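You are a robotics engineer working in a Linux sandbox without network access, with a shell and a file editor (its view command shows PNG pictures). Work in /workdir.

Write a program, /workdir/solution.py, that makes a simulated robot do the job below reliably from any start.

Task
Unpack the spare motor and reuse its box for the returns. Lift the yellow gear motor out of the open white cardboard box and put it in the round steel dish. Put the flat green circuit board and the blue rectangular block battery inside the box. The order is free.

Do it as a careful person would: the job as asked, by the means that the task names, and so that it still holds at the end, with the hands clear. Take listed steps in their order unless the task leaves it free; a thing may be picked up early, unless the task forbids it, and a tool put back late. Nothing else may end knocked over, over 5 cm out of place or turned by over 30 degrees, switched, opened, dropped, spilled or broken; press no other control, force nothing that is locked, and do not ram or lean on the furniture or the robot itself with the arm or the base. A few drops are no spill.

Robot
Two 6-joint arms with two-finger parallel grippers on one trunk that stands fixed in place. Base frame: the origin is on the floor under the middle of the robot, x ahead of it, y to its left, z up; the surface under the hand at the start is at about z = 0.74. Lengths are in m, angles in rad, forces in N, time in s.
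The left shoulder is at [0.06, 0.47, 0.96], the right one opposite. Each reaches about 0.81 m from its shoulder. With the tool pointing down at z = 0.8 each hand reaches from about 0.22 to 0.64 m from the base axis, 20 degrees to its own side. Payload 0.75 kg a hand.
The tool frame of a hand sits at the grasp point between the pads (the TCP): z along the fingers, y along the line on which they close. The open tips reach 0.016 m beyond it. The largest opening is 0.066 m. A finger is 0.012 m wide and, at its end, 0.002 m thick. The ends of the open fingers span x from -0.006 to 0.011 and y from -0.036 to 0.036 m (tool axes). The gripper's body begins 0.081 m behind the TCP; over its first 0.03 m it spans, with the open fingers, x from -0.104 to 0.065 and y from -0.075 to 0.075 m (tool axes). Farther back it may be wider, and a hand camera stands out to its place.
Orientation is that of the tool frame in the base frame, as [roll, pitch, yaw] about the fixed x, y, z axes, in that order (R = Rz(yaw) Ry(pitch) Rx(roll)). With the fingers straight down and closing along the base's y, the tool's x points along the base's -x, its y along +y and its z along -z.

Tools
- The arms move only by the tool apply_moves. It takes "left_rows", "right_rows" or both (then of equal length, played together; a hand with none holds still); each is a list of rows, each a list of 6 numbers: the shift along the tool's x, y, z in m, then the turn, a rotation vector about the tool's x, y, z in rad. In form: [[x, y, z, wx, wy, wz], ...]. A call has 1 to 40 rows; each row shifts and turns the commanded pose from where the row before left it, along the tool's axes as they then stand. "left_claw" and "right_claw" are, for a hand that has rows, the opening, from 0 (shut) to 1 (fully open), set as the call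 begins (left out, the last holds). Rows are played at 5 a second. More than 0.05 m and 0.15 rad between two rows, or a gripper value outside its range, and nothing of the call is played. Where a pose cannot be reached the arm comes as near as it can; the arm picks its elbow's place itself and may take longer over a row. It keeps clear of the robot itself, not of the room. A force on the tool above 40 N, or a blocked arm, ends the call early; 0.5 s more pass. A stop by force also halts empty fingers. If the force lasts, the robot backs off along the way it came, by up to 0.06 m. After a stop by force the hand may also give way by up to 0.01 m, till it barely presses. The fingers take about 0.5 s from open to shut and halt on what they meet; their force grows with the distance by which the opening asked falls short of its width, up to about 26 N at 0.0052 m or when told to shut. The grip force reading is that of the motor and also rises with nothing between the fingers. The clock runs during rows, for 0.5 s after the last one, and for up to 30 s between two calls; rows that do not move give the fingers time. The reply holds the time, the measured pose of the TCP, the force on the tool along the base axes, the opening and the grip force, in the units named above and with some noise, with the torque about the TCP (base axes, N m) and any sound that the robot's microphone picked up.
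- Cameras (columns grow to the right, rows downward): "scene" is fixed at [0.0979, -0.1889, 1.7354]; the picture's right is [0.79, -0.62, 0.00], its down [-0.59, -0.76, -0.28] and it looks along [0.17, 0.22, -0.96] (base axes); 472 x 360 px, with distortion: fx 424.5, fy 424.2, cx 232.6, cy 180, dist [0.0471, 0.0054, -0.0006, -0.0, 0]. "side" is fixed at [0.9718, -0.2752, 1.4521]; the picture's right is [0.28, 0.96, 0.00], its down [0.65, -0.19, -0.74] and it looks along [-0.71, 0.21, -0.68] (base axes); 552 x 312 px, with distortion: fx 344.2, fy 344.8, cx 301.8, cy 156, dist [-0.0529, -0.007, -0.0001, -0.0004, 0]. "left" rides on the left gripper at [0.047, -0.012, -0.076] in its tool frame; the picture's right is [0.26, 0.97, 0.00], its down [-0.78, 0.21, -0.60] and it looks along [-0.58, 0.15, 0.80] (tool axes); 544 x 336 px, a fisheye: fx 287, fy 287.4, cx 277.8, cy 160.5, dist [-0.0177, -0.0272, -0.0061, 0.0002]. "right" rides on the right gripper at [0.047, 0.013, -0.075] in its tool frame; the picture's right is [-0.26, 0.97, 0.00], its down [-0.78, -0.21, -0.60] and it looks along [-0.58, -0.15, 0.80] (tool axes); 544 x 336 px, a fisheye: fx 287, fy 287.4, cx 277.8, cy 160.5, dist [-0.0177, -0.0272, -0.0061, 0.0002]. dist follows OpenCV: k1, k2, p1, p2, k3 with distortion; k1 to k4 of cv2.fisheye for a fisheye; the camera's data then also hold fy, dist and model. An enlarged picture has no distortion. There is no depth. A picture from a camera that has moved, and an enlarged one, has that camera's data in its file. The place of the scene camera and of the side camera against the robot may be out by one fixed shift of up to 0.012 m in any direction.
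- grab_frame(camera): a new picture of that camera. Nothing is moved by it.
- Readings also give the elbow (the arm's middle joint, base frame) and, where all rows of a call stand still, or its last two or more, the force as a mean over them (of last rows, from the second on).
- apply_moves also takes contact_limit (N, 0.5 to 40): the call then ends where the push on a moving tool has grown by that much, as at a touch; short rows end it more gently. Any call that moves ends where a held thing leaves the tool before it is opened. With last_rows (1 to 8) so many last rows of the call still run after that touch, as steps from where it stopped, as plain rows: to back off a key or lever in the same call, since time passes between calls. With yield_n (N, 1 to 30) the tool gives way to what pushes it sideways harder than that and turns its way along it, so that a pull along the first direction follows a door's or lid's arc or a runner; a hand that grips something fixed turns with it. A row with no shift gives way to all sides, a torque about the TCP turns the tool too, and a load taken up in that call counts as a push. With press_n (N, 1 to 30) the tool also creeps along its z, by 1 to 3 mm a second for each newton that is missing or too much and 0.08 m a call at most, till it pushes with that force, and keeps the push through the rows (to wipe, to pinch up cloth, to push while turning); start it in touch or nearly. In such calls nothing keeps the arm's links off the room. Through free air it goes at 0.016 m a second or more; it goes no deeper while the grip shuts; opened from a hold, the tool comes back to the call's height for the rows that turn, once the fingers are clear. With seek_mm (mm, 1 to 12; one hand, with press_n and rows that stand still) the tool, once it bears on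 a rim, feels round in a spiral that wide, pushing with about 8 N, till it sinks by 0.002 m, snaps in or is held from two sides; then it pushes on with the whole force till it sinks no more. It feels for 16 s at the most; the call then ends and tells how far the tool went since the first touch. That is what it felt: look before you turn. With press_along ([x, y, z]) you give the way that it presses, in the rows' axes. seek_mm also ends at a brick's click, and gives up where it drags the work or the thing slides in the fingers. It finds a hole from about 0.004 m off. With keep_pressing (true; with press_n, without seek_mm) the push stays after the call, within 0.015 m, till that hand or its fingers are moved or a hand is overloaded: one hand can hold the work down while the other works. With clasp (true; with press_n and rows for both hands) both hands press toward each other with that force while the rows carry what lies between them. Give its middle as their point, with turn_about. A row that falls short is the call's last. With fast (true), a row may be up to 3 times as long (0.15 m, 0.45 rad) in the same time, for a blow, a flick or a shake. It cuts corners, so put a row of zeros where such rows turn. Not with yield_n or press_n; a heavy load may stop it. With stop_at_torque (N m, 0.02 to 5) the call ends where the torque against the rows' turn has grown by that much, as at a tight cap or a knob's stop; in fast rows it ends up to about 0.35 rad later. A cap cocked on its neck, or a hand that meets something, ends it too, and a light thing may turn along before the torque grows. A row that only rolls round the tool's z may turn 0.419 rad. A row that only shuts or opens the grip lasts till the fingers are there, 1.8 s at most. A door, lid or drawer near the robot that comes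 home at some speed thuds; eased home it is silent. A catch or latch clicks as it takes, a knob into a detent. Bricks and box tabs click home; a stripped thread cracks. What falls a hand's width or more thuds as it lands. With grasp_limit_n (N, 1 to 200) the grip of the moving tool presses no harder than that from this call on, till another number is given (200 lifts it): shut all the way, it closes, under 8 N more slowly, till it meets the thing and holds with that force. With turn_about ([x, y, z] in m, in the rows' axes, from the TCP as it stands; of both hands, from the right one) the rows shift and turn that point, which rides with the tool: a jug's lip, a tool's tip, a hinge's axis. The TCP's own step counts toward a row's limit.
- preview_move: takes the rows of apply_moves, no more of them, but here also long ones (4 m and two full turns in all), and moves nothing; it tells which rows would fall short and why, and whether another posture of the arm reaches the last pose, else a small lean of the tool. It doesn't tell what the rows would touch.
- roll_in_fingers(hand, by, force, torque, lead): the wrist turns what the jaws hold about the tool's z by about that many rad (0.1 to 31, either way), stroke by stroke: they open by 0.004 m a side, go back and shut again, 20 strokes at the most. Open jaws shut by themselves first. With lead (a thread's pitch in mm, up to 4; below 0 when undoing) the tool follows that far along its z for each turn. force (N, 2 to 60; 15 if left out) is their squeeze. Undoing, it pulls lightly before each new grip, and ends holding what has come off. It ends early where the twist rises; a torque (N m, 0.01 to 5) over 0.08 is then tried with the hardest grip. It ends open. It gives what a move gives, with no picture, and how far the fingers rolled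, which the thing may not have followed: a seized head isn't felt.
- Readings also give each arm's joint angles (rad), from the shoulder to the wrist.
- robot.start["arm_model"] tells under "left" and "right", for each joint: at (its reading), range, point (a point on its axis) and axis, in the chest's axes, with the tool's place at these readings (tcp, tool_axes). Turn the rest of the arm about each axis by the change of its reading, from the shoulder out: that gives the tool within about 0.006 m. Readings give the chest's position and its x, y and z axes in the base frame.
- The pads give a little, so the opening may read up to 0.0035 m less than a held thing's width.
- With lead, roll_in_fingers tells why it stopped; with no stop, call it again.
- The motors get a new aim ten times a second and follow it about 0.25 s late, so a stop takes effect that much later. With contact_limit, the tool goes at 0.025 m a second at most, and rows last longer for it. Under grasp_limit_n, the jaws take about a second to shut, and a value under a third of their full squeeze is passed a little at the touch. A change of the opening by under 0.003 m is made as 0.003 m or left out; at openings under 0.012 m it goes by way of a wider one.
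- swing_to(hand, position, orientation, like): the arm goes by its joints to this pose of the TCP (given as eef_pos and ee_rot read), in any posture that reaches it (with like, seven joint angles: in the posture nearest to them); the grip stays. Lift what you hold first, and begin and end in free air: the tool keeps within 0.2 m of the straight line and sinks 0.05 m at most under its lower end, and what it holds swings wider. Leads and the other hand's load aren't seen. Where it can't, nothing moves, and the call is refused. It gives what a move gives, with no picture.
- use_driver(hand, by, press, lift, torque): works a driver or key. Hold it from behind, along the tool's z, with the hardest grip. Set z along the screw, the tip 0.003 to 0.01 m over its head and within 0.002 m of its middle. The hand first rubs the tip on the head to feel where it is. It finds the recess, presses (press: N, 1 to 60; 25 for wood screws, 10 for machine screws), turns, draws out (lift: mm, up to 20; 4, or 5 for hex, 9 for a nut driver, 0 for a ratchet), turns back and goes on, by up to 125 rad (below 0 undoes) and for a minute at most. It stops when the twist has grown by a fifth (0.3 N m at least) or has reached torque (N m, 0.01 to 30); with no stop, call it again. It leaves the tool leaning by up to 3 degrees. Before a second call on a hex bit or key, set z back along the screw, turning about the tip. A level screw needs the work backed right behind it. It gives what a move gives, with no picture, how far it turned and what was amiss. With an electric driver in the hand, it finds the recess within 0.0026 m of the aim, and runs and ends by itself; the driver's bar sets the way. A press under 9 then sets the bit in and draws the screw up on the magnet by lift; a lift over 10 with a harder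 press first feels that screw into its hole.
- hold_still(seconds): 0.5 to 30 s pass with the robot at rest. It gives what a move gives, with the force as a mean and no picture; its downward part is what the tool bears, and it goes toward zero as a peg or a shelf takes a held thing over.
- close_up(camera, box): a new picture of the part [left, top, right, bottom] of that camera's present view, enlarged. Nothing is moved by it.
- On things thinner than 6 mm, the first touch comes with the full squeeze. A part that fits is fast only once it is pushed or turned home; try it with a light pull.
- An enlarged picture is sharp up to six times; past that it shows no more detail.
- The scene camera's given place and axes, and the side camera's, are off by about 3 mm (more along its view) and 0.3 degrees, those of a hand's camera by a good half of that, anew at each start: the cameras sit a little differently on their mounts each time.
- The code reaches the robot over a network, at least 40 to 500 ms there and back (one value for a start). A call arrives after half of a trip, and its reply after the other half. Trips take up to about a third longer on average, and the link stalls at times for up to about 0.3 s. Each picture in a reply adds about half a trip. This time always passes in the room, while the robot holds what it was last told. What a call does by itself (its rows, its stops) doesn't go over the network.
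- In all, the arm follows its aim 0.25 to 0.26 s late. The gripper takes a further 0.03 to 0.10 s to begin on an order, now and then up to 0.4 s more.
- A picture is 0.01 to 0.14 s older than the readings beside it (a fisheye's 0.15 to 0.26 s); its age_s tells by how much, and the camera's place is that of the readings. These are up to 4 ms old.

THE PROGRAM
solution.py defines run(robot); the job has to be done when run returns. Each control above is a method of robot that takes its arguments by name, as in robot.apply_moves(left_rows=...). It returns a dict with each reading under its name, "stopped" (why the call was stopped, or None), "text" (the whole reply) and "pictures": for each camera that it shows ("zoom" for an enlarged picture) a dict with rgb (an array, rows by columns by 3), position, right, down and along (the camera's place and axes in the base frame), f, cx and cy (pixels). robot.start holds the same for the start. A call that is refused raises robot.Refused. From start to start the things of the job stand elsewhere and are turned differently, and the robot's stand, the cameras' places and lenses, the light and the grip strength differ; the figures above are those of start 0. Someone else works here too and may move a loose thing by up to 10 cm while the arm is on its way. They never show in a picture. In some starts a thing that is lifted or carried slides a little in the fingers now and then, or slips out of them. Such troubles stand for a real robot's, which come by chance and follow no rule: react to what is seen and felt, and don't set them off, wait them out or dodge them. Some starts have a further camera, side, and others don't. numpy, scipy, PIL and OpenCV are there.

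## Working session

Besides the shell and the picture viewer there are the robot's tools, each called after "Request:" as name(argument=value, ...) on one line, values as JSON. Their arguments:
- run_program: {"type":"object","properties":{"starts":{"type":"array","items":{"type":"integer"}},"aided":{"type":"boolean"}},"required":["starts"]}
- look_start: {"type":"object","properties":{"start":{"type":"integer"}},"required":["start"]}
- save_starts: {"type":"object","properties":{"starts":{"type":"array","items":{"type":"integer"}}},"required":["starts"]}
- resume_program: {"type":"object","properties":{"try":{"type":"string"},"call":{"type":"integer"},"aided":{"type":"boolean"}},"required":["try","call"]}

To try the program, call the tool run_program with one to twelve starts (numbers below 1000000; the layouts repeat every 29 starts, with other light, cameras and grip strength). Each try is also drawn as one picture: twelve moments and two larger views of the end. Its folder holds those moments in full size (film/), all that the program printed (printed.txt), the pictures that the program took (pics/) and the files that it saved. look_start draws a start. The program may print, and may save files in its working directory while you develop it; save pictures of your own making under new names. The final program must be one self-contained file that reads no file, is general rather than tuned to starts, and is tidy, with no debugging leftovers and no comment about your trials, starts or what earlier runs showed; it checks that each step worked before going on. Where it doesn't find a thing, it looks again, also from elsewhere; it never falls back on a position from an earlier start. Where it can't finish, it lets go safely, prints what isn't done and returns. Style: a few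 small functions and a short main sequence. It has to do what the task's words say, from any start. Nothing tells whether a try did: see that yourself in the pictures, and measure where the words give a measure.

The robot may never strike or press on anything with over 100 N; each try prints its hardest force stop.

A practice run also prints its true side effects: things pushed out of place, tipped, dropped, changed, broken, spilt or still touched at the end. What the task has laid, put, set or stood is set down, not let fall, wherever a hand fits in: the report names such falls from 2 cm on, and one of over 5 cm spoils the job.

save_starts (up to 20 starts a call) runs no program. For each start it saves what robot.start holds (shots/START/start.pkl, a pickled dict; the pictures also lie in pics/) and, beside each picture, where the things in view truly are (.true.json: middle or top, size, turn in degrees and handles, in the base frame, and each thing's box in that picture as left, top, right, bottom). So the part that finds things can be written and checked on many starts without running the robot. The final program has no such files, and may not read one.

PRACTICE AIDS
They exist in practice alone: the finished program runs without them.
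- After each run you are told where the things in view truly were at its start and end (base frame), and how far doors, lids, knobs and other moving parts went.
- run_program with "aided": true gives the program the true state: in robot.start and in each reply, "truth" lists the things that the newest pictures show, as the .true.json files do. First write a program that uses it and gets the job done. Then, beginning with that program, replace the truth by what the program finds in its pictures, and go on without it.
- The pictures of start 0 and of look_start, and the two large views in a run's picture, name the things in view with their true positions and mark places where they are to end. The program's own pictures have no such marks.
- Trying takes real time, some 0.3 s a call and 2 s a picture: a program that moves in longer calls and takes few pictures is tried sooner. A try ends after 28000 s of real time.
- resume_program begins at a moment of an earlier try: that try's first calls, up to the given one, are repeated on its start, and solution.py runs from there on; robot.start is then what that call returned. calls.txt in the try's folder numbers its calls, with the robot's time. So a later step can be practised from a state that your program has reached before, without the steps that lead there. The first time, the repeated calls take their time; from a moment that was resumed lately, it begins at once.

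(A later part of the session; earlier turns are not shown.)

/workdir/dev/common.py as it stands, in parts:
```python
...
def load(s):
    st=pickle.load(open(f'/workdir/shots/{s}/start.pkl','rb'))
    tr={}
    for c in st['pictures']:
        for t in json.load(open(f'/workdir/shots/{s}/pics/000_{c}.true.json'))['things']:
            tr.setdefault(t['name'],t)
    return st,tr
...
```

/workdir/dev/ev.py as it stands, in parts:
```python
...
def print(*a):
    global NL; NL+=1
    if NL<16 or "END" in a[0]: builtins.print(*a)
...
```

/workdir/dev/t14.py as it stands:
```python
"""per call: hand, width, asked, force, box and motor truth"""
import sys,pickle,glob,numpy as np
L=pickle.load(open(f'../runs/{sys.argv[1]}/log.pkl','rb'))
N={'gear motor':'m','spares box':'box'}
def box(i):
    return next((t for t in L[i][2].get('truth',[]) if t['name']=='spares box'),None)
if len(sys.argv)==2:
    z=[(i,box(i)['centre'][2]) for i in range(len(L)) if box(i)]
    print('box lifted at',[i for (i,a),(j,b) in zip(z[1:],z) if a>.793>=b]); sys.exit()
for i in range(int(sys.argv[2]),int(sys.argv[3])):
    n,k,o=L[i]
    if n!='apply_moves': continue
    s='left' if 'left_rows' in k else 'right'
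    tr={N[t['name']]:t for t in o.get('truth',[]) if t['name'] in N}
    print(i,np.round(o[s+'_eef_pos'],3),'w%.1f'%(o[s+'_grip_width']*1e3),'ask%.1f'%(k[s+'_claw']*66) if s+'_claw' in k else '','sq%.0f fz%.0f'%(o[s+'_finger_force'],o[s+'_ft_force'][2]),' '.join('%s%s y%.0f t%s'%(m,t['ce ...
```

View /workdir/runs/030_start106/film.png

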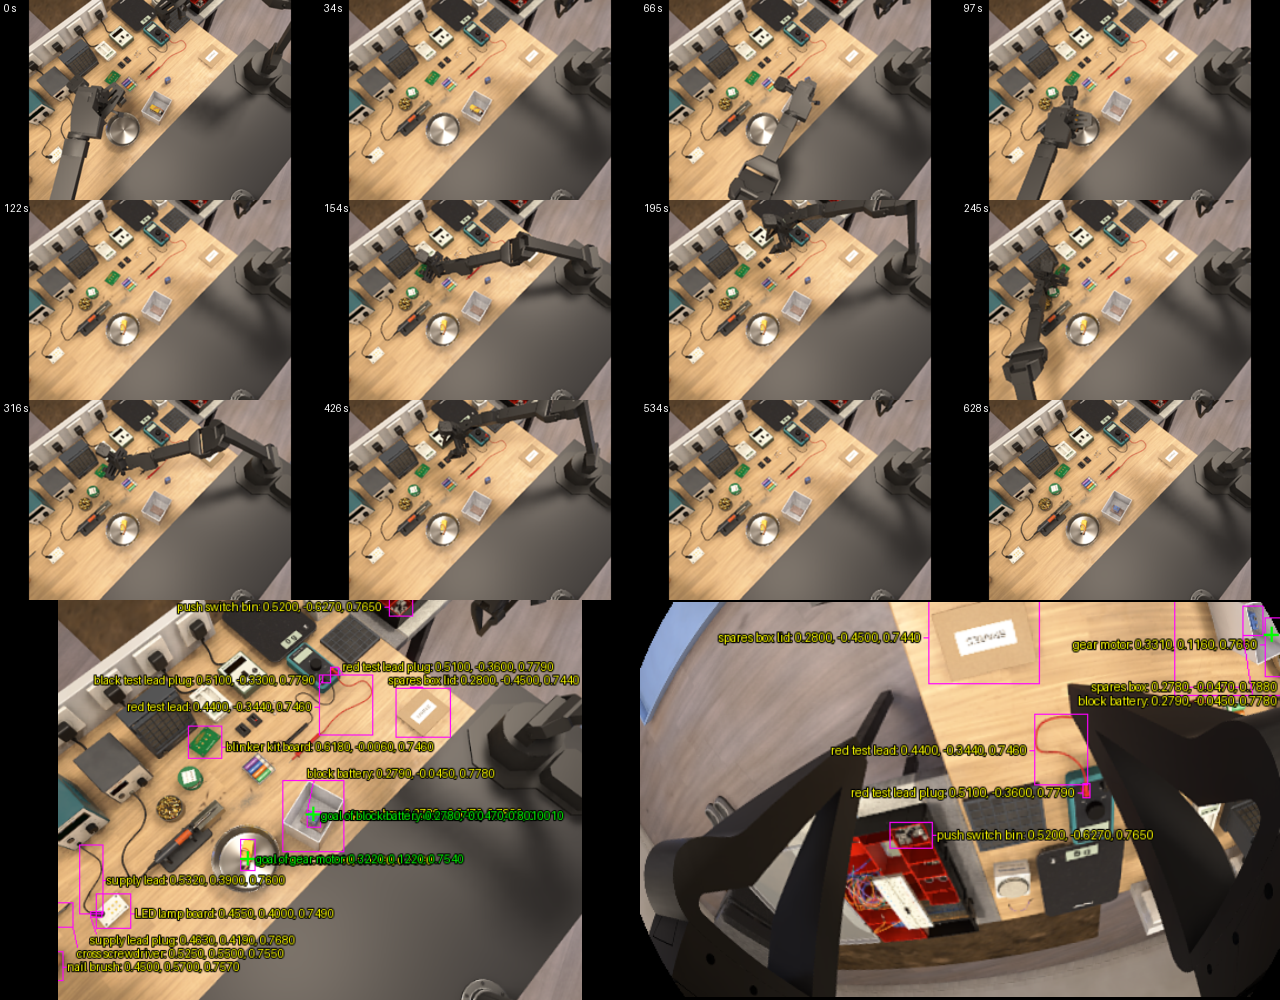

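```bash
cd /workdir; grep -n "ways\|TROUBLE\|call \|err circ" runs/030_start106/dbg.txt | cut -c1-200 | sed -n 14,80p; cd dev; python t14.py 030_start106 86 96
```

```text
124:ways circuit board [((20.4), 'right', -60), ((25.4), 'left', 48)]
128:      err circuit board [-0.4 -1.4] 1 true [0.618, -0.005, 0.746] 99.0 0
133:      err circuit board [ 0.6 -0.8] 0 true [0.618, -0.005, 0.746] 99.0 0
137:  call 109 stopped in row 4 (right hand): the force on the tool changed by as much as was asked; the commanded pose now lies on the row's line, as far along as the tool got ["stopped in row 4 (rig
138:  call 110 None ['right hand out of reach, approached as far as the arm can: row 4 (row 4: joint 2 at its end (1 is at the shoulder); short by 0.0 m and 0.0 rad)']
139:  call 111 None ['right hand out of reach, approached as far as the arm can: row 9 (row 9: joint 2 at its end (1 is at the shoulder); short by 0.001 m and 0.035 rad)']
149:      err circuit board [-0.  -1.1] 1 true [0.618, -0.006, 0.746] 99.0 0
150:ways circuit board [((23.2), 'right', -60), ((25.4), 'left', 48)]
154:      err circuit board [ 0.5 -1.1] 2 true [0.618, -0.006, 0.746] 99.0 0
159:      err circuit board [0.9 0.2] 0 true [0.618, -0.006, 0.746] 99.0 0
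163:  call 130 stopped in row 4 (right hand): the force on the tool changed by as much as was asked; the commanded pose now lies on the row's line, as far along as the tool got ["stopped in row 4 (rig
164:  call 131 None ['right hand out of reach, approached as far as the arm can: row 4 (row 4: joint 2 at its end (1 is at the shoulder); short by 0.0 m and 0.0 rad)']
165:  call 132 None ['right hand out of reach, approached as far as the arm can: row 9 (row 9: joint 2 at its end (1 is at the shoulder); short by 0.0 m and 0.035 rad)']
174:      err circuit board [ 0.2 -0.7] 0 true [0.618, -0.006, 0.746] 99.0 0
175:ways circuit board [((25.6), 'left', 49), ((26.1), 'right', -59)]
180:      err circuit board [0.6 0.6] 0 true [0.618, -0.006, 0.746] 99.0 0
184:      err circuit board [ 0.2 -0.1] 1 true [0.618, -0.006, 0.746] 99.0 0
188:  call 150 None ['left hand out of reach, approached as far as the arm can: row 1 (row 1: joint 2 at its end (1 is at the shoulder); short by 0.008 m and 0.017 rad)']
190:TROUBLE 150 something is in the hand's way
200:      err circuit board [ 0.2 -0.1] 0 true [0.618, -0.006, 0.746] 99.0 0
201:ways circuit board [((26.3), 'right', -60), ((28.9), 'left', 49)]
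205:      err circuit board [-0.1 -0.8] 1 true [0.618, -0.006, 0.746] 99.0 0
209:      err circuit board [ 0.2 -0.7] 1 true [0.618, -0.006, 0.746] 99.0 0
213:  call 173 stopped in row 4 (right hand): the force on the tool changed by as much as was asked; the commanded pose now lies on the row's line, as far along as the tool got ["stopped in row 4 (rig
214:  call 174 None ['right hand out of reach, approached as far as the arm can: row 5 (row 5: joint 2 at its end (1 is at the shoulder); short by 0.0 m and 0.0 rad)']
215:  call 175 None ['right hand out of reach, approached as far as the arm can: row 9 (row 9: joint 2 at its end (1 is at the shoulder); short by 0.001 m and 0.035 rad)']
225:      err circuit board [ 0.3 -1. ] 0 true [0.618, -0.006, 0.746] 99.0 0
226:ways circuit board [((29.0), 'right', -59), ((29.2), 'left', 49)]
230:      err circuit board [ 1.1 -0.4] 3 true [0.618, -0.006, 0.746] 99.0 0
235:      err circuit board [ 0.6 -0.3] 0 true [0.618, -0.006, 0.746] 99.0 0
240:  call 195 None ['right hand out of reach, approached as far as the arm can: row 2 (row 2: joint 2 at its end (1 is at the shoulder); short by 0.0 m and 0.0 rad)']
241:  call 196 None ['right hand out of reach, approached as far as the arm can: row 10 (row 10: joint 2 at its end (1 is at the shoulder); short by 0.001 m and 0.052 rad)']
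250:      err circuit board [ 0.2 -0.6] 0 true [0.618, -0.006, 0.746] 99.0 0
251:ways circuit board [((29.0), 'left', 49), ((32.0), 'right', -60)]
256:      err circuit board [0.8 1.2] 0 true [0.618, -0.006, 0.746] 99.0 0
260:      err circuit board [ 0.6 -0.5] 1 true [0.618, -0.006, 0.746] 99.0 0
265:TROUBLE 214 something is in the hand's way
275:      err circuit board [ 0.2 -0.1] 0 true [0.618, -0.006, 0.746] 99.0 0
276:ways circuit board [((31.6), 'left', 48), ((32.1), 'right', -60), ((46.4), 'left', 0)]
280:      err circuit board [0.8 0.6] 0 true [0.618, -0.006, 0.746] 99.0 0
284:      err circuit board [ 0.5 -0.1] 1 true [0.618, -0.006, 0.746] 99.0 0
289:TROUBLE 237 something is in the hand's way
299:      err circuit board [ 0.2 -0.1] 0 true [0.618, -0.006, 0.746] 99.0 0
300:ways circuit board [((32.1), 'right', -60), ((34.4), 'left', 46), ((46.2), 'left', 0)]
304:      err circuit board [-0.2 -1.2] -1 true [0.618, -0.006, 0.746] 99.0 0
308:      err circuit board [ 0.8 -0.3] 0 true [0.618, -0.006, 0.746] 99.0 0
312:  call 260 stopped in row 2 (right hand): the force on the tool changed by as much as was asked; the commanded pose now lies on the row's line, as far along as the tool got ["stopped in row 2 (rig
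313:  call 262 None ['right hand out of reach, approached as far as the arm can: row 10 (row 10: joint 2 at its end (1 is at the shoulder); short by 0.001 m and 0.052 rad)']
323:      err circuit board [ 0.2 -0.8] 0 true [0.618, -0.006, 0.746] 99.0 0
324:ways circuit board [((34.5), 'left', 46), ((34.9), 'right', -60), ((46.1), 'left', 0)]
329:      err circuit board [0.9 1. ] 0 true [0.618, -0.006, 0.746] 99.0 0
333:      err circuit board [ 0.2 -0.2] 0 true [0.618, -0.006, 0.746] 99.0 0
338:TROUBLE 281 something is in the hand's way
348:      err circuit board [ 0.3 -0.1] 0 true [0.618, -0.006, 0.746] 99.0 0
349:ways circuit board [((35.0), 'right', -60), ((37.5), 'left', 46), ((46.2), 'left', 0)]
353:      err circuit board [ 0.3 -0.5] 1 true [0.618, -0.006, 0.746] 99.0 0
357:      err circuit board [ 0.7 -0.1] 0 true [0.618, -0.006, 0.746] 99.0 0
361:  call 304 stopped in row 2 (right hand): the force on the tool changed by as much as was asked; the commanded pose now lies on the row's line, as far along as the tool got ["stopped in row 2 (rig
362:  call 306 None ['right hand out of reach, approached as far as the arm can: row 10 (row 10: joint 2 at its end (1 is at the shoulder); short by 0.001 m and 0.052 rad)']
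371:      err circuit board [ 0.1 -2.3] 1 true [0.618, -0.005, 0.746] 99.0 0
372:ways circuit board [((37.6), 'left', 43), ((37.7), 'right', -61), ((45.2), 'left', 0)]
377:      err circuit board [ 0.6 -0.5] 1 true [0.618, -0.005, 0.746] 99.0 0
381:      err circuit board [ 0.5 -0.9] 0 true [0.618, -0.005, 0.746] 99.0 0
386:TROUBLE 324 something is in the hand's way
396:      err circuit board [ 0.3 -1.1] 0 true [0.618, -0.005, 0.746] 99.0 0
397:ways circuit board [((38.0), 'right', -60), ((40.0), 'left', 41)]
401:      err circuit board [-0.5 -1.5] 1 true [0.618, -0.005, 0.746] 99.0 0
86 [ 0.599 -0.023  0.786] w43.9  sq0 fz5 m[0.331, 0.116, 0.766] y38 t0 box[0.278, -0.047, 0.788] y104 t0 
87 [ 0.603 -0.014  0.777] w43.9  sq0 fz7 m[0.331, 0.116, 0.766] y38 t0 box[0.278, -0.047, 0.788] y104 t0 
88 [ 0.609 -0.005  0.772] w43.9  sq0 fz7 m[0.331, 0.116, 0.766] y38 t0 box[0.278, -0.047, 0.788] y104 t0 
89 [ 0.608 -0.004  0.764] w43.9  sq0 fz-7 m[0.331, 0.116, 0.766] y38 t0 box[0.278, -0.047, 0.788] y104 t0 STOP
90 [ 0.612 -0.003  0.765] w43.9  sq0 fz11 m[0.331, 0.116, 0.766] y38 t0 box[0.278, -0.047, 0.788] y104 t0 
91 [ 0.611 -0.002  0.77 ] w43.9  sq0 fz18 m[0.331, 0.116, 0.766] y38 t0 box[0.278, -0.047, 0.788] y104 t0 
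92 [ 0.612 -0.002  0.77 ] w43.9  sq0 fz6 m[0.331, 0.116, 0.766] y38 t0 box[0.278, -0.047, 0.788] y104 t0 
93 [ 0.609 -0.006  0.771] w43.9  sq0 fz-10 m[0.331, 0.116, 0.766] y38 t0 box[0.278, -0.047, 0.788] y104 t0 
94 [ 0.611 -0.005  0.786] w43.9  sq0 fz-13 m[0.331, 0.116, 0.766] y38 t0 box[0.278, -0.047, 0.788] y104 t0 
95 [ 0.577 -0.015  0.827] w43.9  sq0 fz-9 m[0.331, 0.116, 0.766] y38 t0 box[0.278, -0.047, 0.788] y104 t0 
```

```bash
cd /workdir/dev; cat t14.py; cat rec.py; cat kin.py; python - <<'E'
import pickle,numpy as np
s=pickle.load(open('../shots/0/start.pkl','rb'))
m=s['arm_model']['right']
for k,v in m.items(): print(k,np.round(v,3).tolist())
E
```

```text
"""per call: hand, width, asked, force, box and motor truth"""
import sys,pickle,glob,numpy as np
L=pickle.load(open(f'../runs/{sys.argv[1]}/log.pkl','rb'))
N={'gear motor':'m','spares box':'box'}
def box(i):
    return next((t for t in L[i][2].get('truth',[]) if t['name']=='spares box'),None)
if len(sys.argv)==2:
    z=[(i,box(i)['centre'][2]) for i in range(len(L)) if box(i)]
    print('box lifted at',[i for (i,a),(j,b) in zip(z[1:],z) if a>.793>=b]); sys.exit()
for i in range(int(sys.argv[2]),int(sys.argv[3])):
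    n,k,o=L[i]
    if n!='apply_moves': continue
    s='left' if 'left_rows' in k else 'right'
    tr={N[t['name']]:t for t in o.get('truth',[]) if t['name'] in N}
    print(i,np.round(o[s+'_eef_pos'],3),'w%.1f'%(o[s+'_grip_width']*1e3),'ask%.1f'%(k[s+'_claw']*66) if s+'_claw' in k else '','sq%.0f fz%.0f'%(o[s+'_finger_force'],o[s+'_ft_force'][2]),' '.join('%s%s y%.0f t%s'%(m,t['centre'],t['yaw'],t['tilt']) for m,t in tr.items()),'STOP' if o['stopped'] else '')


# ---- development recorder
import pickle as _pk, time as _tm
np.set_printoptions(precision=4, suppress=True, linewidth=170)
_LOG = []; _F = None
def dbg(*a):
    a = [str(x).replace('np.float64', '').replace('np.', '') for x in a]
    global _F
    _F = _F or open('dbg.txt', 'w'); print(*a, file=_F); _F.flush()
class _Rec:
    def __init__(s, r): s.r = r; s.start = r.start; s.Refused = r.Refused; _LOG.append(('start', {}, r.start))
    def __getattr__(s, n):
        def f(**k):
            out = getattr(s.r, n)(**k); _LOG.append((n, k, out))
            odd = [l for l in out['text'].split('\n') if n == 'apply_moves' and not l.startswith(('left_', 'right_', 't:', 'chest', 'left joints', 'right joints'))]
            if odd or out['stopped']: dbg('  call', len(_LOG) - 1, out['stopped'], odd)
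            return out
        return f
_NAMES = {'box': 'spares box', 'dish': 'steel parts dish', 'circuit board': 'blinker kit board', 'motor': 'gear motor', 'battery': 'block battery'}
def _truth(name):
    tr = _LOG[-1][2].get('truth') or []
    if isinstance(tr, dict): tr = tr.get('things', [])
    return next((t for t in tr if t['name'] == _NAMES[name]), None)
def compare(thing):
    t = next((x for n, k, o in _LOG[:-10:-1] for x in (o.get('truth') or []) if x['name'] == _NAMES[thing.name]), None)
    if t and thing.pose is not None:
        dbg('      err', thing.name, ((thing.pose[:2, 3] - t['centre'][:2]) * 1e3).round(1), round(np.degrees(wrap(heading(thing.pose[:3, 0]) - np.radians(t['yaw']), np.pi / 2))), 'true', t['centre'], t['yaw'], t['tilt'])
_run = run
def run(robot):
    t = _tm.time()
    try: _run(_Rec(robot))
    finally:
        dbg('real time', round(_tm.time() - t), 'calls', len(_LOG)); _pk.dump(_LOG, open('log.pkl', 'wb'))
from common import *
K=[0,1,3,4,5,6]
class Arm:
    def __init__(s,m):
        s.at=np.array(m['at'])[K]; s.pts=(np.array(m['point'])+[0,0,.96])[K]; s.ax=np.array(m['axis'],float)[K]
        s.ax/=np.linalg.norm(s.ax,axis=1)[:,None]
        s.tcp=np.array(m['tcp'])+[0,0,.96]; s.R=Rot.from_matrix(np.array(m['tool_axes']).T).as_matrix()
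    def fk(s,q):
        pts,ax,tcp,Rt=s.pts.copy(),s.ax.copy(),s.tcp,s.R
        for i in range(6):
            R=cv2.Rodrigues(ax[i]*(q[i]-s.at[i]))[0]; c=pts[i].copy()
            pts[i+1:]=(pts[i+1:]-c)@R.T+c; ax[i+1:]=ax[i+1:]@R.T; tcp=R@(tcp-c)+c; Rt=R@Rt
        return tcp,Rt,np.vstack([np.cross(ax,tcp-pts).T,ax.T]),pts
if __name__=='__main__':
  for s in (1,2):
    L=pickle.load(open(f'../runs/004_start{s}/log.pkl','rb')); st=load(s)[0]
    h='right'; a=Arm(st['arm_model'][h]); q0=a.at
    if s==1:
        _,_,_,pts=a.fk(np.zeros(6)); print(pts, a.fk(np.zeros(6))[:2])
    for e in L:
        if e[0]!='go' or e[1]!=h: continue
        r=e[4]; q=np.array(r[h+'_joint angles'])[K]; _,_,J,pts=a.fk(q)
        p=np.array(r[h+'_eef_pos']); R=Rot.from_euler('xyz',r[h+'_ee_rot'])
        dq=np.linalg.solve(J,np.r_[e[2]-p,(Rot.from_matrix(e[3])*R.inv()).as_rotvec()])
        tau=J.T@np.r_[r[h+'_ft_force'],r[h+'_moment']]
        print(' '.join('%5.2f'%v for v in q-q0),'| lag',' '.join('%5.1f'%v for v in dq*1e3),'| tau',' '.join('%5.2f'%v for v in tau)); q0=q
    print()
at [0.685, 0.038, 0.0, 1.421, 0.001, 1.693, 0.683]
range [[-3.054, 3.054], [-1.815, 1.222], [0.0, 0.0], [0.035, 3.107], [-3.054, 3.054], [-1.833, 2.199], [-3.054, 3.054]]
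point [[0.06, -0.47, -0.048], [0.06, -0.47, 0.0], [0.06, -0.47, 0.0], [0.115, -0.425, 0.298], [0.269, -0.299, 0.32], [0.346, -0.236, 0.331], [0.345, -0.237, 0.226]]
axis [[0.0, 0.0, 1.0], [-0.633, 0.774, 0.0], [0.0, 0.0, 0.0], [-0.633, 0.774, 0.0], [0.77, 0.629, 0.111], [-0.633, 0.774, 0.001], [-0.009, -0.006, -1.0]]Traceback (most recent call last):
  File "<stdin>", line 4, in <module>
    return _wrapfunc(a, 'round', decimals=decimals, out=out)
    return _wrapit(obj, method, *args, **kwds)
    result = getattr(arr, method)(*args, **kwds)
numpy._core._exceptions._UFuncOutputCastingError: Cannot cast ufunc 'multiply' output from dtype('float64') to dtype('bool') with casting rule 'same_kind'
```

```bash
cd /workdir/dev; grep -n "Thing(" -A3 p1_see.py p2_find.py | head -60
```

```text
p2_find.py:80:BOX = Thing("box", pale, 0.68, [(0.110, 0.090, 0.097)], floor=0.014, wall=0.002)
p2_find.py:81:DISH = Thing("dish", not_wood, 0.4, [(0.153, 0.153, 0.0)], legs=0.041, floor=0.014, wall=0.02)
p2_find.py:82:BOARD = Thing("circuit board", green, 0.56, [(0.070, 0.050, 0.0016)], legs=0.008, bite=-0.002)
p2_find.py:83:MOTOR = Thing("motor", yellow, 0.38, [(0.049, 0.0225, 0.019)], bite=0.005)
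p2_find.py:84:BATTERY = Thing("battery", blue, 0.62, [(0.0265, 0.0175, 0.046), (0.046, 0.0265, 0.0175), (0.046, 0.0175, 0.0265)], bite=0.004)
p2_find.py-85-THINGS = (BOX, DISH, BOARD, MOTOR, BATTERY)
p2_find.py-86-JOBS = {MOTOR: DISH, BOARD: BOX, BATTERY: BOX}
p2_find.py-87-
```

```bash
cd /workdir/dev; cat common.py | head -40; python - <<'E'
import pickle,numpy as np
from scipy.spatial.transform import Rotation as R
L=pickle.load(open('../runs/030_start106/log.pkl','rb'))
m=L[0][2]['arm_model']['right']
P=np.array(m['point']); print(np.linalg.norm(np.diff([P[1],P[3],P[5],m['tcp']],axis=0),axis=1), m['range'], L[0][2]['arm_model']['left']['range'])
for i in list(range(82,96))+list(range(146,152))+list(range(210,215)):
    n,k,o=L[i]
    if n!='apply_moves': continue
    s='left' if 'left_rows' in k else 'right'
    Rm=R.from_euler('xyz',o[s+'_ee_rot']).as_matrix()
    print(i,s,np.round(o[s+'_eef_pos'],3),'tilt %.0f'%np.degrees(np.arccos(-Rm[2,2])),np.round(o[s+'_joint angles'],3),o[s+'_ft_force'],o[s+'_elbow'])
E
```

```text
import pickle, json, os, numpy as np, cv2
def load(s):
    st=pickle.load(open(f'/workdir/shots/{s}/start.pkl','rb'))
    tr={}
    for c in st['pictures']:
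        for t in json.load(open(f'/workdir/shots/{s}/pics/000_{c}.true.json'))['things']:
            tr.setdefault(t['name'],t)
    return st,tr
def save(p,rgb): cv2.imwrite(p,cv2.cvtColor(np.ascontiguousarray(rgb),cv2.COLOR_RGB2BGR))
def grid(ims,n):
    h=max(i.shape[0] for i in ims); w=max(i.shape[1] for i in ims)
    ims=[np.pad(i,((0,h-i.shape[0]),(0,w-i.shape[1]),(0,0))) for i in ims]
    while len(ims)%n: ims.append(np.zeros_like(ims[0]))
    return np.vstack([np.hstack(ims[i:i+n]) for i in range(0,len(ims),n)])
from scipy.spatial.transform import Rotation as Rot
np.set_printoptions(precision=4, suppress=True, linewidth=170)
def proj(p,P,pos=None,R=None):
    R=np.c_[p['right'],p['down'],p['along']] if R is None else R
    d=(np.atleast_2d(P)-(p['position'] if pos is None else pos))@R
    if p.get('model')=='fisheye':
        r=np.hypot(d[:,0],d[:,1])+1e-12; th=np.arctan2(r,d[:,2]); k=p['dist']
        td=th*(1+k[0]*th**2+k[1]*th**4+k[2]*th**6+k[3]*th**8); x=d[:,0]/r*td; y=d[:,1]/r*td
    else:
        x=d[:,0]/d[:,2]; y=d[:,1]/d[:,2]
        if 'dist' in p:
            k1,k2,p1,p2,k3=p['dist']; r2=x*x+y*y; g=1+k1*r2+k2*r2**2+k3*r2**3
            x,y=x*g+2*p1*x*y+p2*(r2+2*x*x), y*g+p1*(r2+2*y*y)+2*p2*x*y
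    return np.c_[p['cx']+p['f']*x,p['cy']+p.get('fy',p['f'])*y]
def wire(img,p,t,sc=1,col=(255,0,255),**k):
    c=np.array(t['centre']); s=np.array(t['size'])/2; R=Rot.from_euler('z',t['yaw'],degrees=True)
    V=[np.array([a,b,d]) for a in(-1,1) for b in(-1,1) for d in(-1,1)]
    for a in V:
        for b in V:
            if np.abs(a-b).sum()==2 and (a-b).sum()>0:
                uv=(proj(p,c+R.apply(np.linspace(a*s,b*s,10)),**k)+.5)*sc-.5
                if np.abs(uv).max()<1e4: cv2.polylines(img,[np.round(uv*16).astype(np.int32)],False,col,1,cv2.LINE_AA,4)
[0.30584803 0.2999959  0.19971395] [[-3.05433, 3.05433], [-1.81514, 1.22173], [0.0, 0.0], [0.03491, 3.10669], [-3.05433, 3.05433], [-1.8326, 2.19911], [-3.05433, 3.05433]] [[-3.05433, 3.05433], [-1.81514, 1.22173], [0.0, 0.0], [0.03491, 3.10669], [-3.05433, 3.05433], [-1.8326, 2.19911], [-3.05433, 3.05433]]
82 right [ 0.592 -0.048  0.811] tilt 45 [ 0.588  0.951  0.     1.082  0.681  0.461 -1.044] [-19.5, -13.0, 5.1] [0.2921, -0.3151, 1.0861]
83 right [ 0.586 -0.045  0.791] tilt 44 [ 0.597  0.984  0.     1.07   0.681  0.466 -1.033] [-18.9, -12.3, 4.9] [0.2939, -0.3109, 1.0761]
85 right [ 0.586 -0.045  0.791] tilt 44 [ 0.597  0.986  0.     1.068  0.677  0.468 -1.026] [-16.3, -11.8, 4.8] [0.2939, -0.3109, 1.0761]
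86 right [ 0.599 -0.023  0.786] tilt 44 [ 0.616  1.089  0.     0.876  0.569  0.524 -0.902] [-22.8, -15.5, 5.3] [0.3001, -0.301, 1.0459]
87 right [ 0.603 -0.014  0.777] tilt 45 [ 0.62   1.145  0.     0.805  0.586  0.522 -0.908] [-18.4, -12.9, 7.4] [0.3023, -0.297, 1.0299]
88 right [ 0.609 -0.005  0.772] tilt 50 [ 0.627  1.178  0.     0.805  0.728  0.419 -1.065] [-5.5, -4.0, 6.9] [0.303, -0.294, 1.02]
89 right [ 0.608 -0.004  0.764] tilt 49 [ 0.628  1.194  0.     0.789  0.724  0.429 -1.049] [21.6, 12.7, -7.1] [0.303, -0.2929, 1.0151]
90 right [ 0.612 -0.003  0.765] tilt 51 [ 0.628  1.206  0.     0.773  0.745  0.412 -1.077] [-17.4, -10.0, 11.4] [0.3039, -0.2928, 1.0108]
91 right [ 0.611 -0.002  0.77 ] tilt 54 [ 0.789  1.19   0.     0.819 -0.951  0.391  1.045] [-7.9, -10.2, 18.2] [0.2719, -0.2558, 1.0161]
92 right [ 0.612 -0.002  0.77 ] tilt 54 [ 0.789  1.19   0.     0.817 -0.951  0.394  1.044] [-5.0, -6.7, 6.5] [0.2719, -0.2558, 1.0161]
93 right [ 0.609 -0.006  0.771] tilt 52 [ 0.789  1.175  0.     0.831 -0.89   0.419  0.972] [14.6, 16.6, -10.3] [0.2708, -0.257, 1.0209]
94 right [ 0.611 -0.005  0.786] tilt 53 [ 0.791  1.148  0.     0.845 -0.904  0.421  0.993] [18.1, 19.3, -12.9] [0.27, -0.2579, 1.0291]
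95 right [ 0.577 -0.015  0.827] tilt 53 [ 0.815  0.932  0.     1.145 -1.096  0.372  1.216] [14.0, 17.0, -9.2] [0.2491, -0.2691, 1.0911]
146 left [0.59  0.037 0.786] tilt 42 [ 0.583  1.065  0.     0.915  0.66   0.609 -1.04 ] [-22.0, 14.8, 5.4] [0.3028, 0.31, 1.053]
147 left [0.602 0.012 0.782] tilt 50 [ 0.6    1.134  0.     0.857  0.855  0.496 -1.229] [-16.3, 11.5, 8.1] [0.3051, 0.302, 1.033]
148 left [0.606 0.002 0.776] tilt 55 [ 0.607  1.175  0.     0.845  1.065  0.433 -1.452] [-11.3, 7.6, 8.4] [0.3061, 0.2991, 1.0211]
149 left [ 0.614 -0.01   0.784] tilt 63 [ 0.609  1.206  0.     0.834  1.45   0.4   -1.847] [-14.0, 12.3, 17.9] [0.307, 0.2978, 1.0108]
150 left [ 0.614 -0.01   0.785] tilt 63 [ 0.609  1.206  0.     0.838  1.484  0.398 -1.878] [8.0, -4.1, 11.6] [0.307, 0.298, 1.012]
151 left [ 0.614 -0.01   0.786] tilt 63 [ 0.609  1.203  0.     0.845  1.491  0.394 -1.888] [16.4, -7.7, -5.2] [0.307, 0.2969, 1.0129]
210 left [0.592 0.038 0.786] tilt 42 [ 0.581  1.066  0.     0.915  0.658  0.604 -1.038] [-21.7, 12.9, 5.2] [0.303, 0.3101, 1.0528]
211 left [0.601 0.011 0.782] tilt 49 [ 0.604  1.138  0.     0.838  0.798  0.513 -1.171] [-13.6, 9.0, 7.1] [0.305, 0.3011, 1.032]
212 left [0.604 0.002 0.774] tilt 53 [ 0.607  1.173  0.     0.838  0.998  0.45  -1.381] [-16.3, 12.0, 8.8] [0.306, 0.299, 1.021]
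213 left [ 0.615 -0.01   0.785] tilt 63 [ 0.609  1.206  0.     0.836  1.475  0.394 -1.871] [-17.0, 13.0, 20.8] [0.307, 0.298, 1.011]
214 left [ 0.615 -0.01   0.786] tilt 64 [ 0.609  1.201  0.     0.848  1.517  0.393 -1.92 ] [15.1, -10.8, 7.2] [0.307, 0.2979, 1.0129]
```

```bash
cd /workdir/dev; python pics.py 030_start106 81 84 99 ; cat pics.py; cat t6.py
```

```text
import sys,pickle,glob,cv2,numpy as np
from common import save,grid
L=pickle.load(open(glob.glob(f'../runs/{sys.argv[1]}')[0]+'/log.pkl','rb'))
ids=[int(a) for a in sys.argv[2:]]
ims=[]
for i in ids:
    p=list(L[i][2]['pictures'].values())[0]['rgb'].copy(); cv2.putText(p,str(i),(5,22),0,.7,(255,255,0),2); ims.append(p)
save('h.png',grid(ims,2 if len(ims)<5 else 3))
"""planner on the stored scene views: t6.py <ds names>"""
import sys,pickle,PIL.Image as I
exec(''.join(open(f).read() for f in('p1_see.py','p2_find.py','p3_arm.py','p4_plan.py','p5_act.py')))
def dbg(*a): pass
def compare(t): pass
class B: pass
def desc(arm,h): return 's%.3f t%2.0f'%(arm.stretch(h),np.degrees(np.arccos(-h[2,2])))
ims=[]
for r in sys.argv[1:]:
    r=r.replace('s','_start'); R=B(); R.start=pickle.load(open('../runs/%s/log.pkl'%r,'rb'))[0][2]; b=Bench(R)
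    V,C=pickle.load(open('ds/%s.pkl'%r,'rb')); v=View(*V[C[0]['i']])
    for t in THINGS: t.pose=t.holder=None
    for t in THINGS: search(v,t)
    b.clutter=clutter_map(v); o=[]
    ims.append(np.hstack([np.stack([v.plan(v.rgb[...,k],cell=GRID) for k in range(3)],-1),np.repeat(b.clutter[...,None]*1500,3,2)]).astype(np.uint8)[::-1])
    for th in JOBS:
        w=sorted(ways_to_fetch(b,th),key=lambda w:w[0])
        if not w: o.append('NONE'); continue
        c,a,g,an=w[0]; d,p=best_delivery(b,a,th,np.linalg.inv(frame(turn=-UP*an)@g),JOBS[th])
        o.append('%s %4.1f %s %s%s > %4.1f %s'%(th.name[-5:],c,a.side[0],desc(a,th.pose@g),' turn%d'%np.degrees(an) if an else '',d,desc(a,JOBS[th].pose@p)))
        th.pose=None; th.holder=JOBS[th]
    print(r[9:],' | '.join(o),flush=True)
I.fromarray(np.vstack(ims[:3])).resize((1240,350*len(ims[:3]))).save('h.png')
```

```bash
cd /workdir/dev; cat ev.py; cat > t17.py <<'E'
"""all pressing turns so far: distance, tilt, result"""
import sys,pickle,glob,numpy as np
from scipy.spatial.transform import Rotation as R
for f in sorted(glob.glob('../runs/0[23]*/log.pkl')):
    try: L=pickle.load(open(f,'rb'))
    except Exception as e: continue
    def board(i,d):
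        while 0<=i<len(L):
            t=next((t for t in L[i][2].get('truth',[]) or [] if t['name']=='blinker kit board'),None)
            if t and L[i][0]!='apply_moves': return t
            i+=d
    for i,(n,k,o) in enumerate(L):
        if n=='apply_moves' and 'press_n' in k and 'press_n' in L[i-1][1]:
            s='left' if 'left_rows' in k else 'right'; sh=np.array([.06,.47 if s=='left' else -.47])
            a,b=board(i,-1),board(i,1)
            if not a or not b: continue
            Rm=R.from_euler('xyz',L[i-1][2][s+'_ee_rot']).as_matrix()
            print(f[8:-8],i,s[0],'D %.3f'%np.linalg.norm(a['centre'][:2]-sh),'tilt %.0f'%np.degrees(np.arccos(-Rm[2,2])),'q2 %.2f'%L[i-1][2][s+'_joint angles'][1],'shift',np.round((np.array(b['centre'])-a['centre'])[:2]*1e3),'turn',b['yaw']-a['yaw'])
E
python t17.py
```

```text
"""events of aided runs: slides in the fingers, things moved by others"""
import sys,pickle,glob,numpy as np
from scipy.spatial.transform import Rotation as R
N={'gear motor':'motor','blinker kit board':'board','block battery':'batt','spares box':'box','steel parts dish':'dish'}
import builtins
def print(*a):
    global NL; NL+=1
    if NL<16 or "END" in a[0]: builtins.print(*a)
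for d in sorted(glob.glob('../runs/'+sys.argv[1]+'*')):
    NL=0; L=pickle.load(open(d+'/log.pkl','rb')); print(d.split('/')[-1],len(L)); last={}; held=None; line=''
    for i,(n,k,o) in enumerate(L):
        tr={N[t['name']]:t for t in o.get('truth',[]) if t['name'] in N}
        if 't' not in o: continue
        side='left' if 'left_rows' in k else 'right'
        p=np.array(o[side+'_eef_pos']); Rm=R.from_euler('xyz',o[side+'_ee_rot']).as_matrix(); w=o[side+'_grip_width']; f=o[side+'_finger_force']
        now=min((m for m in('motor','board','batt') if m in tr and (f>8 or m==held and k.get(side+'_claw') is None) and w>.008 and np.linalg.norm(tr[m]['centre']-p)<.05),key=lambda m:np.linalg.norm(tr[m]['centre']-p),default=None)
        if now:
            rel=Rm.T@(np.array(tr[now]['centre'])-p)*1e3
            if now!=held: line='  hold %s@%d w%.1f f%.0f rel%s:'%(now,i,w*1e3,f,rel.round(0)); r0=rel; t0=o['t']
            elif np.linalg.norm((rel-r0)*(.5,.5,1))>1.8: line+=' %d:%s t%s'%(i,rel.round(0),tr[now].get('tilt')); r0=rel
        elif held: print(line,'end %d %.0fs'%(i,o['t']-t0),'SLIP' if w<.008 or o['stopped'] else '')
        for m,t in tr.items():
            if m in last and m not in(now,held):
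                dd=np.linalg.norm(np.array(t['centre'])-last[m][0]['centre']); dy=(t.get('yaw',0)-last[m][0].get('yaw',0)+180)%360-180
                if dd>.004 or abs(dy)>6: print('  moved',m,'calls',last[m][1],i,'by %.0fmm %.0fdeg'%(dd*1e3,dy),'to',t['centre'],t.get('tilt'),'hand %.0f>%.0fmm'%(last[m][2]*1e3,np.linalg.norm(p-last[m][0]['centre'])*1e3))
            last[m]=(t,i,np.linalg.norm(p-t['centre']))
        held=now
    print('  END',{m:(t[0]['centre'],t[0].get('tilt')) for m,t in last.items()})
020_start1 82 l D 0.695 tilt 38 q2 1.14 shift [-7.  3.] turn -36.0
020_start11 75 l D 0.683 tilt 38 q2 1.09 shift [2. 4.] turn 29.0
020_start16 82 l D 0.689 tilt 39 q2 1.11 shift [-4.  3.] turn 38.0
020_start3 78 r D 0.691 tilt 40 q2 1.14 shift [-2.  4.] turn -36.0
020_start8 88 r D 0.666 tilt 34 q2 1.10 shift [ 2. -8.] turn -329.0
021_start17 91 r D 0.682 tilt 37 q2 1.11 shift [-12.   0.] turn -27.0
021_start18 78 l D 0.683 tilt 40 q2 1.08 shift [ 5. -4.] turn 27.0
021_start19 82 r D 0.670 tilt 30 q2 1.11 shift [-2. -6.] turn -37.0
021_start28 80 l D 0.661 tilt 34 q2 1.04 shift [-7. -3.] turn 33.0
021_start28 100 l D 0.657 tilt 32 q2 1.04 shift [-6. -2.] turn 32.0
022_start12 131 r D 0.615 tilt 21 q2 0.99 shift [ 2. -1.] turn 36.0
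022_start19 80 r D 0.670 tilt 30 q2 1.10 shift [-4. -8.] turn -37.0
022_start4 93 r D 0.718 tilt 46 q2 1.22 shift [-8.  2.] turn -11.0
022_start4 113 r D 0.713 tilt 46 q2 1.20 shift [-4.  2.] turn -9.0
023_start59 78 l D 0.695 tilt 40 q2 1.14 shift [-7.  2.] turn -38.0
023_start61 83 r D 0.691 tilt 39 q2 1.13 shift [-4.  0.] turn -36.0
023_start66 81 r D 0.694 tilt 41 q2 1.15 shift [  2. -10.] turn -334.0
023_start70 142 r D 0.606 tilt 30 q2 0.88 shift [ 4. -5.] turn 33.0
023_start72 81 l D 0.699 tilt 44 q2 1.17 shift [-7.  1.] turn 4.0
023_start72 101 l D 0.693 tilt 42 q2 1.15 shift [ 4. -3.] turn 8.0
023_start72 121 l D 0.698 tilt 44 q2 1.16 shift [-3. -1.] turn 3.0
023_start74 81 l D 0.689 tilt 39 q2 1.11 shift [-4.  2.] turn 35.0
023_start86 80 l D 0.661 tilt 32 q2 1.05 shift [-6. -2.] turn 32.0
023_start86 100 l D 0.657 tilt 31 q2 1.04 shift [-7.  1.] turn 32.0
024_start64 138 l D 0.559 tilt 12 q2 0.85 shift [-6.  4.] turn -41.0
024_start64 184 l D 0.550 tilt 5 q2 0.91 shift [-7. -1.] turn -37.0
024_start64 231 l D 0.545 tilt 5 q2 0.89 shift [-10.   7.] turn -23.0
024_start64 276 l D 0.541 tilt 5 q2 0.87 shift [-15.  13.] turn -19.0
024_start64 320 l D 0.525 tilt 3 q2 0.83 shift [-9.  5.] turn -38.0
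024_start64 366 l D 0.517 tilt 4 q2 0.79 shift [-1. -1.] turn -14.0
030_start101 78 l D 0.699 tilt 44 q2 1.18 shift [-5. -1.] turn 5.0
030_start101 99 l D 0.696 tilt 44 q2 1.15 shift [-7.  1.] turn 6.0
030_start101 119 l D 0.689 tilt 41 q2 1.14 shift [ 0. -1.] turn 15.0
030_start104 78 r D 0.682 tilt 37 q2 1.11 shift [-11.  -2.] turn -29.0
030_start105 75 l D 0.683 tilt 40 q2 1.08 shift [ 7. -6.] turn 22.0
030_start106 91 r D 0.726 tilt 51 q2 1.21 shift [0. 1.] turn 0.0
030_start106 111 r D 0.726 tilt 47 q2 1.23 shift [ 0. -1.] turn 0.0
030_start106 132 r D 0.726 tilt 47 q2 1.23 shift [0. 0.] turn 0.0
030_start106 175 r D 0.726 tilt 47 q2 1.23 shift [0. 0.] turn 0.0
030_start106 196 r D 0.726 tilt 46 q2 1.23 shift [0. 0.] turn 0.0
030_start106 262 r D 0.726 tilt 50 q2 1.21 shift [0. 0.] turn 0.0
030_start106 306 r D 0.726 tilt 50 q2 1.20 shift [0. 1.] turn 0.0
030_start106 349 r D 0.726 tilt 50 q2 1.20 shift [ 0. -1.] turn 0.0
030_start110 82 r D 0.603 tilt 23 q2 0.91 shift [-12.  -1.] turn -30.0
```

```bash
cd /workdir/dev; grep -n "ways circ\|  call " ../runs/030_start101/dbg.txt ../runs/023_start72/dbg.txt ../runs/022_start4/dbg.txt| cut -c9-260; python - <<'E'
import pickle,numpy as np
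from scipy.spatial.transform import Rotation as R
for r,ids in (('030_start101',[76,77,78,97,98,99]),('020_start1',[80,81,82]),('023_start66',[79,80,81]),('022_start4',[91,92,93])):
  L=pickle.load(open(f'../runs/{r}/log.pkl','rb')); print(r)
  for i in ids:
    n,k,o=L[i]
    if n!='apply_moves': continue
    s='left' if 'left_rows' in k else 'right'
    Rm=R.from_euler('xyz',o[s+'_ee_rot']).as_matrix()
    t=next((t for t in o.get('truth',[]) if t['name']=='blinker kit board'),{})
    print(i,s,np.round(o[s+'_eef_pos'],3),'tilt %.0f yaw %.0f roll %.1f'%(np.degrees(np.arccos(-Rm[2,2])),np.degrees(np.arctan2(Rm[1,1],Rm[0,1])),np.degrees(Rm[2,1])),np.round(o[s+'_joint angles'],2),o[s+'_ft_force'],t.get('centre'),t.get('yaw'),t.get('tilt'),t.get('size'))
E
```

```text
030_start101/dbg.txt:83:ways circuit board [((13.6), 'left', 52), ((30.3), 'right', -46), ((45.9), 'left', 0)]
030_start101/dbg.txt:106:ways circuit board [((16.2), 'left', 48), ((28.9), 'right', -52), ((32.2), 'left', 0)]
030_start101/dbg.txt:129:ways circuit board [((18.2), 'left', 36), ((19.6), 'left', 0), ((27.9), 'right', -59), ((45.3), 'left', 0)]
030_start101/dbg.txt:152:ways circuit board [((12.3), 'left', 0), ((20.9), 'left', 19), ((29.8), 'right', -74), ((32.6), 'left', 0)]
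030_start101/dbg.txt:168:  call 138 stopped in row 2 (left hand): the force on the tool changed by as much as was asked; the commanded pose now lies on the row's line, as far along as the tool got ["stopped in row 2 (left hand): the force on the tool c
030_start101/dbg.txt:193:  call 160 stopped in row 3 (left hand): the force on the tool changed by as much as was asked; the commanded pose now lies on the row's line, as far along as the tool got ["stopped in row 3 (left hand): the force on the tool c
023_start72/dbg.txt:84:ways circuit board [((13.5), 'left', 51), ((29.7), 'right', -47), ((45.7), 'left', 0)]
023_start72/dbg.txt:106:ways circuit board [((15.7), 'left', 48), ((28.4), 'right', -51), ((29.9), 'left', 0)]
023_start72/dbg.txt:129:ways circuit board [((19.2), 'left', 39), ((24.1), 'left', 0), ((29.6), 'right', -58)]
023_start72/dbg.txt:152:ways circuit board [((18.9), 'left', 0), ((21.9), 'left', 35), ((29.1), 'right', -62), ((45.1), 'left', 0)]
023_start72/dbg.txt:193:ways circuit board [((0.6), 'left', 0), ((1.4), 'left', 0), ((4.6), 'left', 25), ((6.6), 'right', 0), ((7.4), 'right', 0), ((10.6), 'right', -29)]
023_start72/dbg.txt:200:ways circuit board [((4.1), 'left', 0), ((4.7), 'left', 40), ((5.0), 'left', 0), ((9.5), 'right', 0), ((10.7), 'right', -49), ((11.2), 'right', 0)]
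022_start4/dbg.txt:85:ways circuit board [((4.3), 'right', 0), ((6.1), 'right', -46), ((12.5), 'left', 43), ((13.2), 'right', 0), ((13.2), 'left', 0), ((38.2), 'left', 0)]
022_start4/dbg.txt:105:ways circuit board [((14.7), 'right', -49), ((24.9), 'left', 49), ((38.3), 'right', 0)]
022_start4/dbg.txt:118:  call 92 None ['right hand out of reach, approached as far as the arm can: row 5 (row 5: joint 2 at its end (1 is at the shoulder); short by 0.0 m and 0.0 rad)']
022_start4/dbg.txt:128:ways circuit board [((16.4), 'right', -37), ((19.4), 'right', 0), ((23.3), 'left', 63), ((43.3), 'right', 0)]
022_start4/dbg.txt:152:ways circuit board [((12.5), 'right', 0), ((19.2), 'right', -26), ((21.6), 'left', 72), ((35.9), 'right', 0)]
030_start101
76 left [0.615 0.049 0.762] tilt 43 yaw 29 roll -1.0 [ 0.55  1.17  0.    0.8   0.65  0.6  -0.94] [-22.8, 14.0, 8.1] [0.616, 0.042, 0.746] -91.0 0 [0.07, 0.05, 0.012]
77 left [0.617 0.046 0.762] tilt 44 yaw 29 roll -0.9 [ 0.55  1.18  0.    0.78  0.67  0.6  -0.96] [-11.1, 7.3, 11.3] [0.617, 0.04, 0.746] -91.0 0 [0.07, 0.05, 0.012]
78 left [0.612 0.045 0.762] tilt 46 yaw 68 roll -0.3 [ 0.72  1.1   0.    0.96 -0.69  0.38  0.9 ] [-1.5, 6.1, 16.1] [0.611, 0.042, 0.746] -87.0 0 [0.07, 0.05, 0.012]
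97 left [0.61  0.048 0.762] tilt 43 yaw 29 roll -0.9 [ 0.56  1.14  0.    0.84  0.68  0.58 -0.97] [-22.7, 13.8, 8.6] [0.611, 0.041, 0.746] -86.0 0 [0.07, 0.05, 0.012]
98 left [0.612 0.046 0.762] tilt 44 yaw 29 roll -0.9 [ 0.56  1.15  0.    0.83  0.69  0.57 -0.98] [-16.5, 10.3, 13.7] [0.613, 0.039, 0.746] -86.0 0 [0.07, 0.05, 0.012]
99 left [0.607 0.045 0.762] tilt 47 yaw 67 roll -0.2 [ 0.73  1.09  0.    1.   -0.75  0.36  0.96] [-6.0, 7.6, 16.8] [0.605, 0.042, 0.746] -81.0 0 [0.07, 0.05, 0.012]
020_start1
80 left [0.614 0.06  0.768] tilt 37 yaw 76 roll -2.2 [ 0.71  1.13  0.    0.81 -0.42  0.63  0.74] [-23.7, 20.6, 7.0] [0.618, 0.055, 0.746] 28.0 0 [0.07, 0.05, 0.012]
81 left [0.618 0.057 0.767] tilt 38 yaw 76 roll -2.3 [ 0.71  1.14  0.    0.79 -0.44  0.62  0.75] [-20.8, 17.9, 13.1] [0.622, 0.052, 0.746] 28.0 0 [0.07, 0.05, 0.012]
82 left [0.617 0.061 0.769] tilt 41 yaw 36 roll -2.3 [ 0.55  1.11  0.    0.87  0.55  0.56 -0.75] [-10.3, 4.2, 14.4] [0.617, 0.053, 0.746] -8.0 0 [0.07, 0.05, 0.012]
023_start66
79 right [ 0.614 -0.059  0.767] tilt 40 yaw 108 roll -4.2 [ 0.73  1.14  0.    0.81 -0.54  0.64  0.74] [-19.8, -18.9, 6.5] [0.621, -0.062, 0.746] 163.0 0 [0.07, 0.05, 0.012]
80 right [ 0.618 -0.056  0.766] tilt 41 yaw 108 roll -4.0 [ 0.73  1.15  0.    0.79 -0.56  0.63  0.75] [-16.5, -14.0, 12.2] [0.625, -0.06, 0.746] 163.0 0 [0.07, 0.05, 0.012]
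81 right [ 0.616 -0.06   0.761] tilt 43 yaw 147 roll -3.9 [ 0.57  1.1   0.    0.94  0.56  0.45 -0.88] [-7.0, -1.5, 14.3] [0.626, -0.067, 0.746] -172.0 0 [0.07, 0.05, 0.012]
022_start4
91 right [ 0.614 -0.018  0.768] tilt 45 yaw 150 roll -1.1 [ 0.6   1.2   0.    0.72  0.6   0.56 -0.86] [-25.4, -17.0, 8.1] [0.614, -0.014, 0.746] -93.0 0 [0.07, 0.05, 0.012]
92 right [ 0.616 -0.016  0.768] tilt 46 yaw 150 roll -1.2 [ 0.6   1.22  0.    0.7   0.62  0.55 -0.88] [3.3, 2.4, 8.9] [0.615, -0.013, 0.746] -93.0 0 [0.07, 0.05, 0.012]
93 right [ 0.613 -0.017  0.768] tilt 48 yaw 110 roll -0.4 [ 0.77  1.18  0.    0.8  -0.73  0.48  0.95] [-3.7, -6.7, 15.4] [0.606, -0.012, 0.746] -103.0 0 [0.07, 0.05, 0.012]
```

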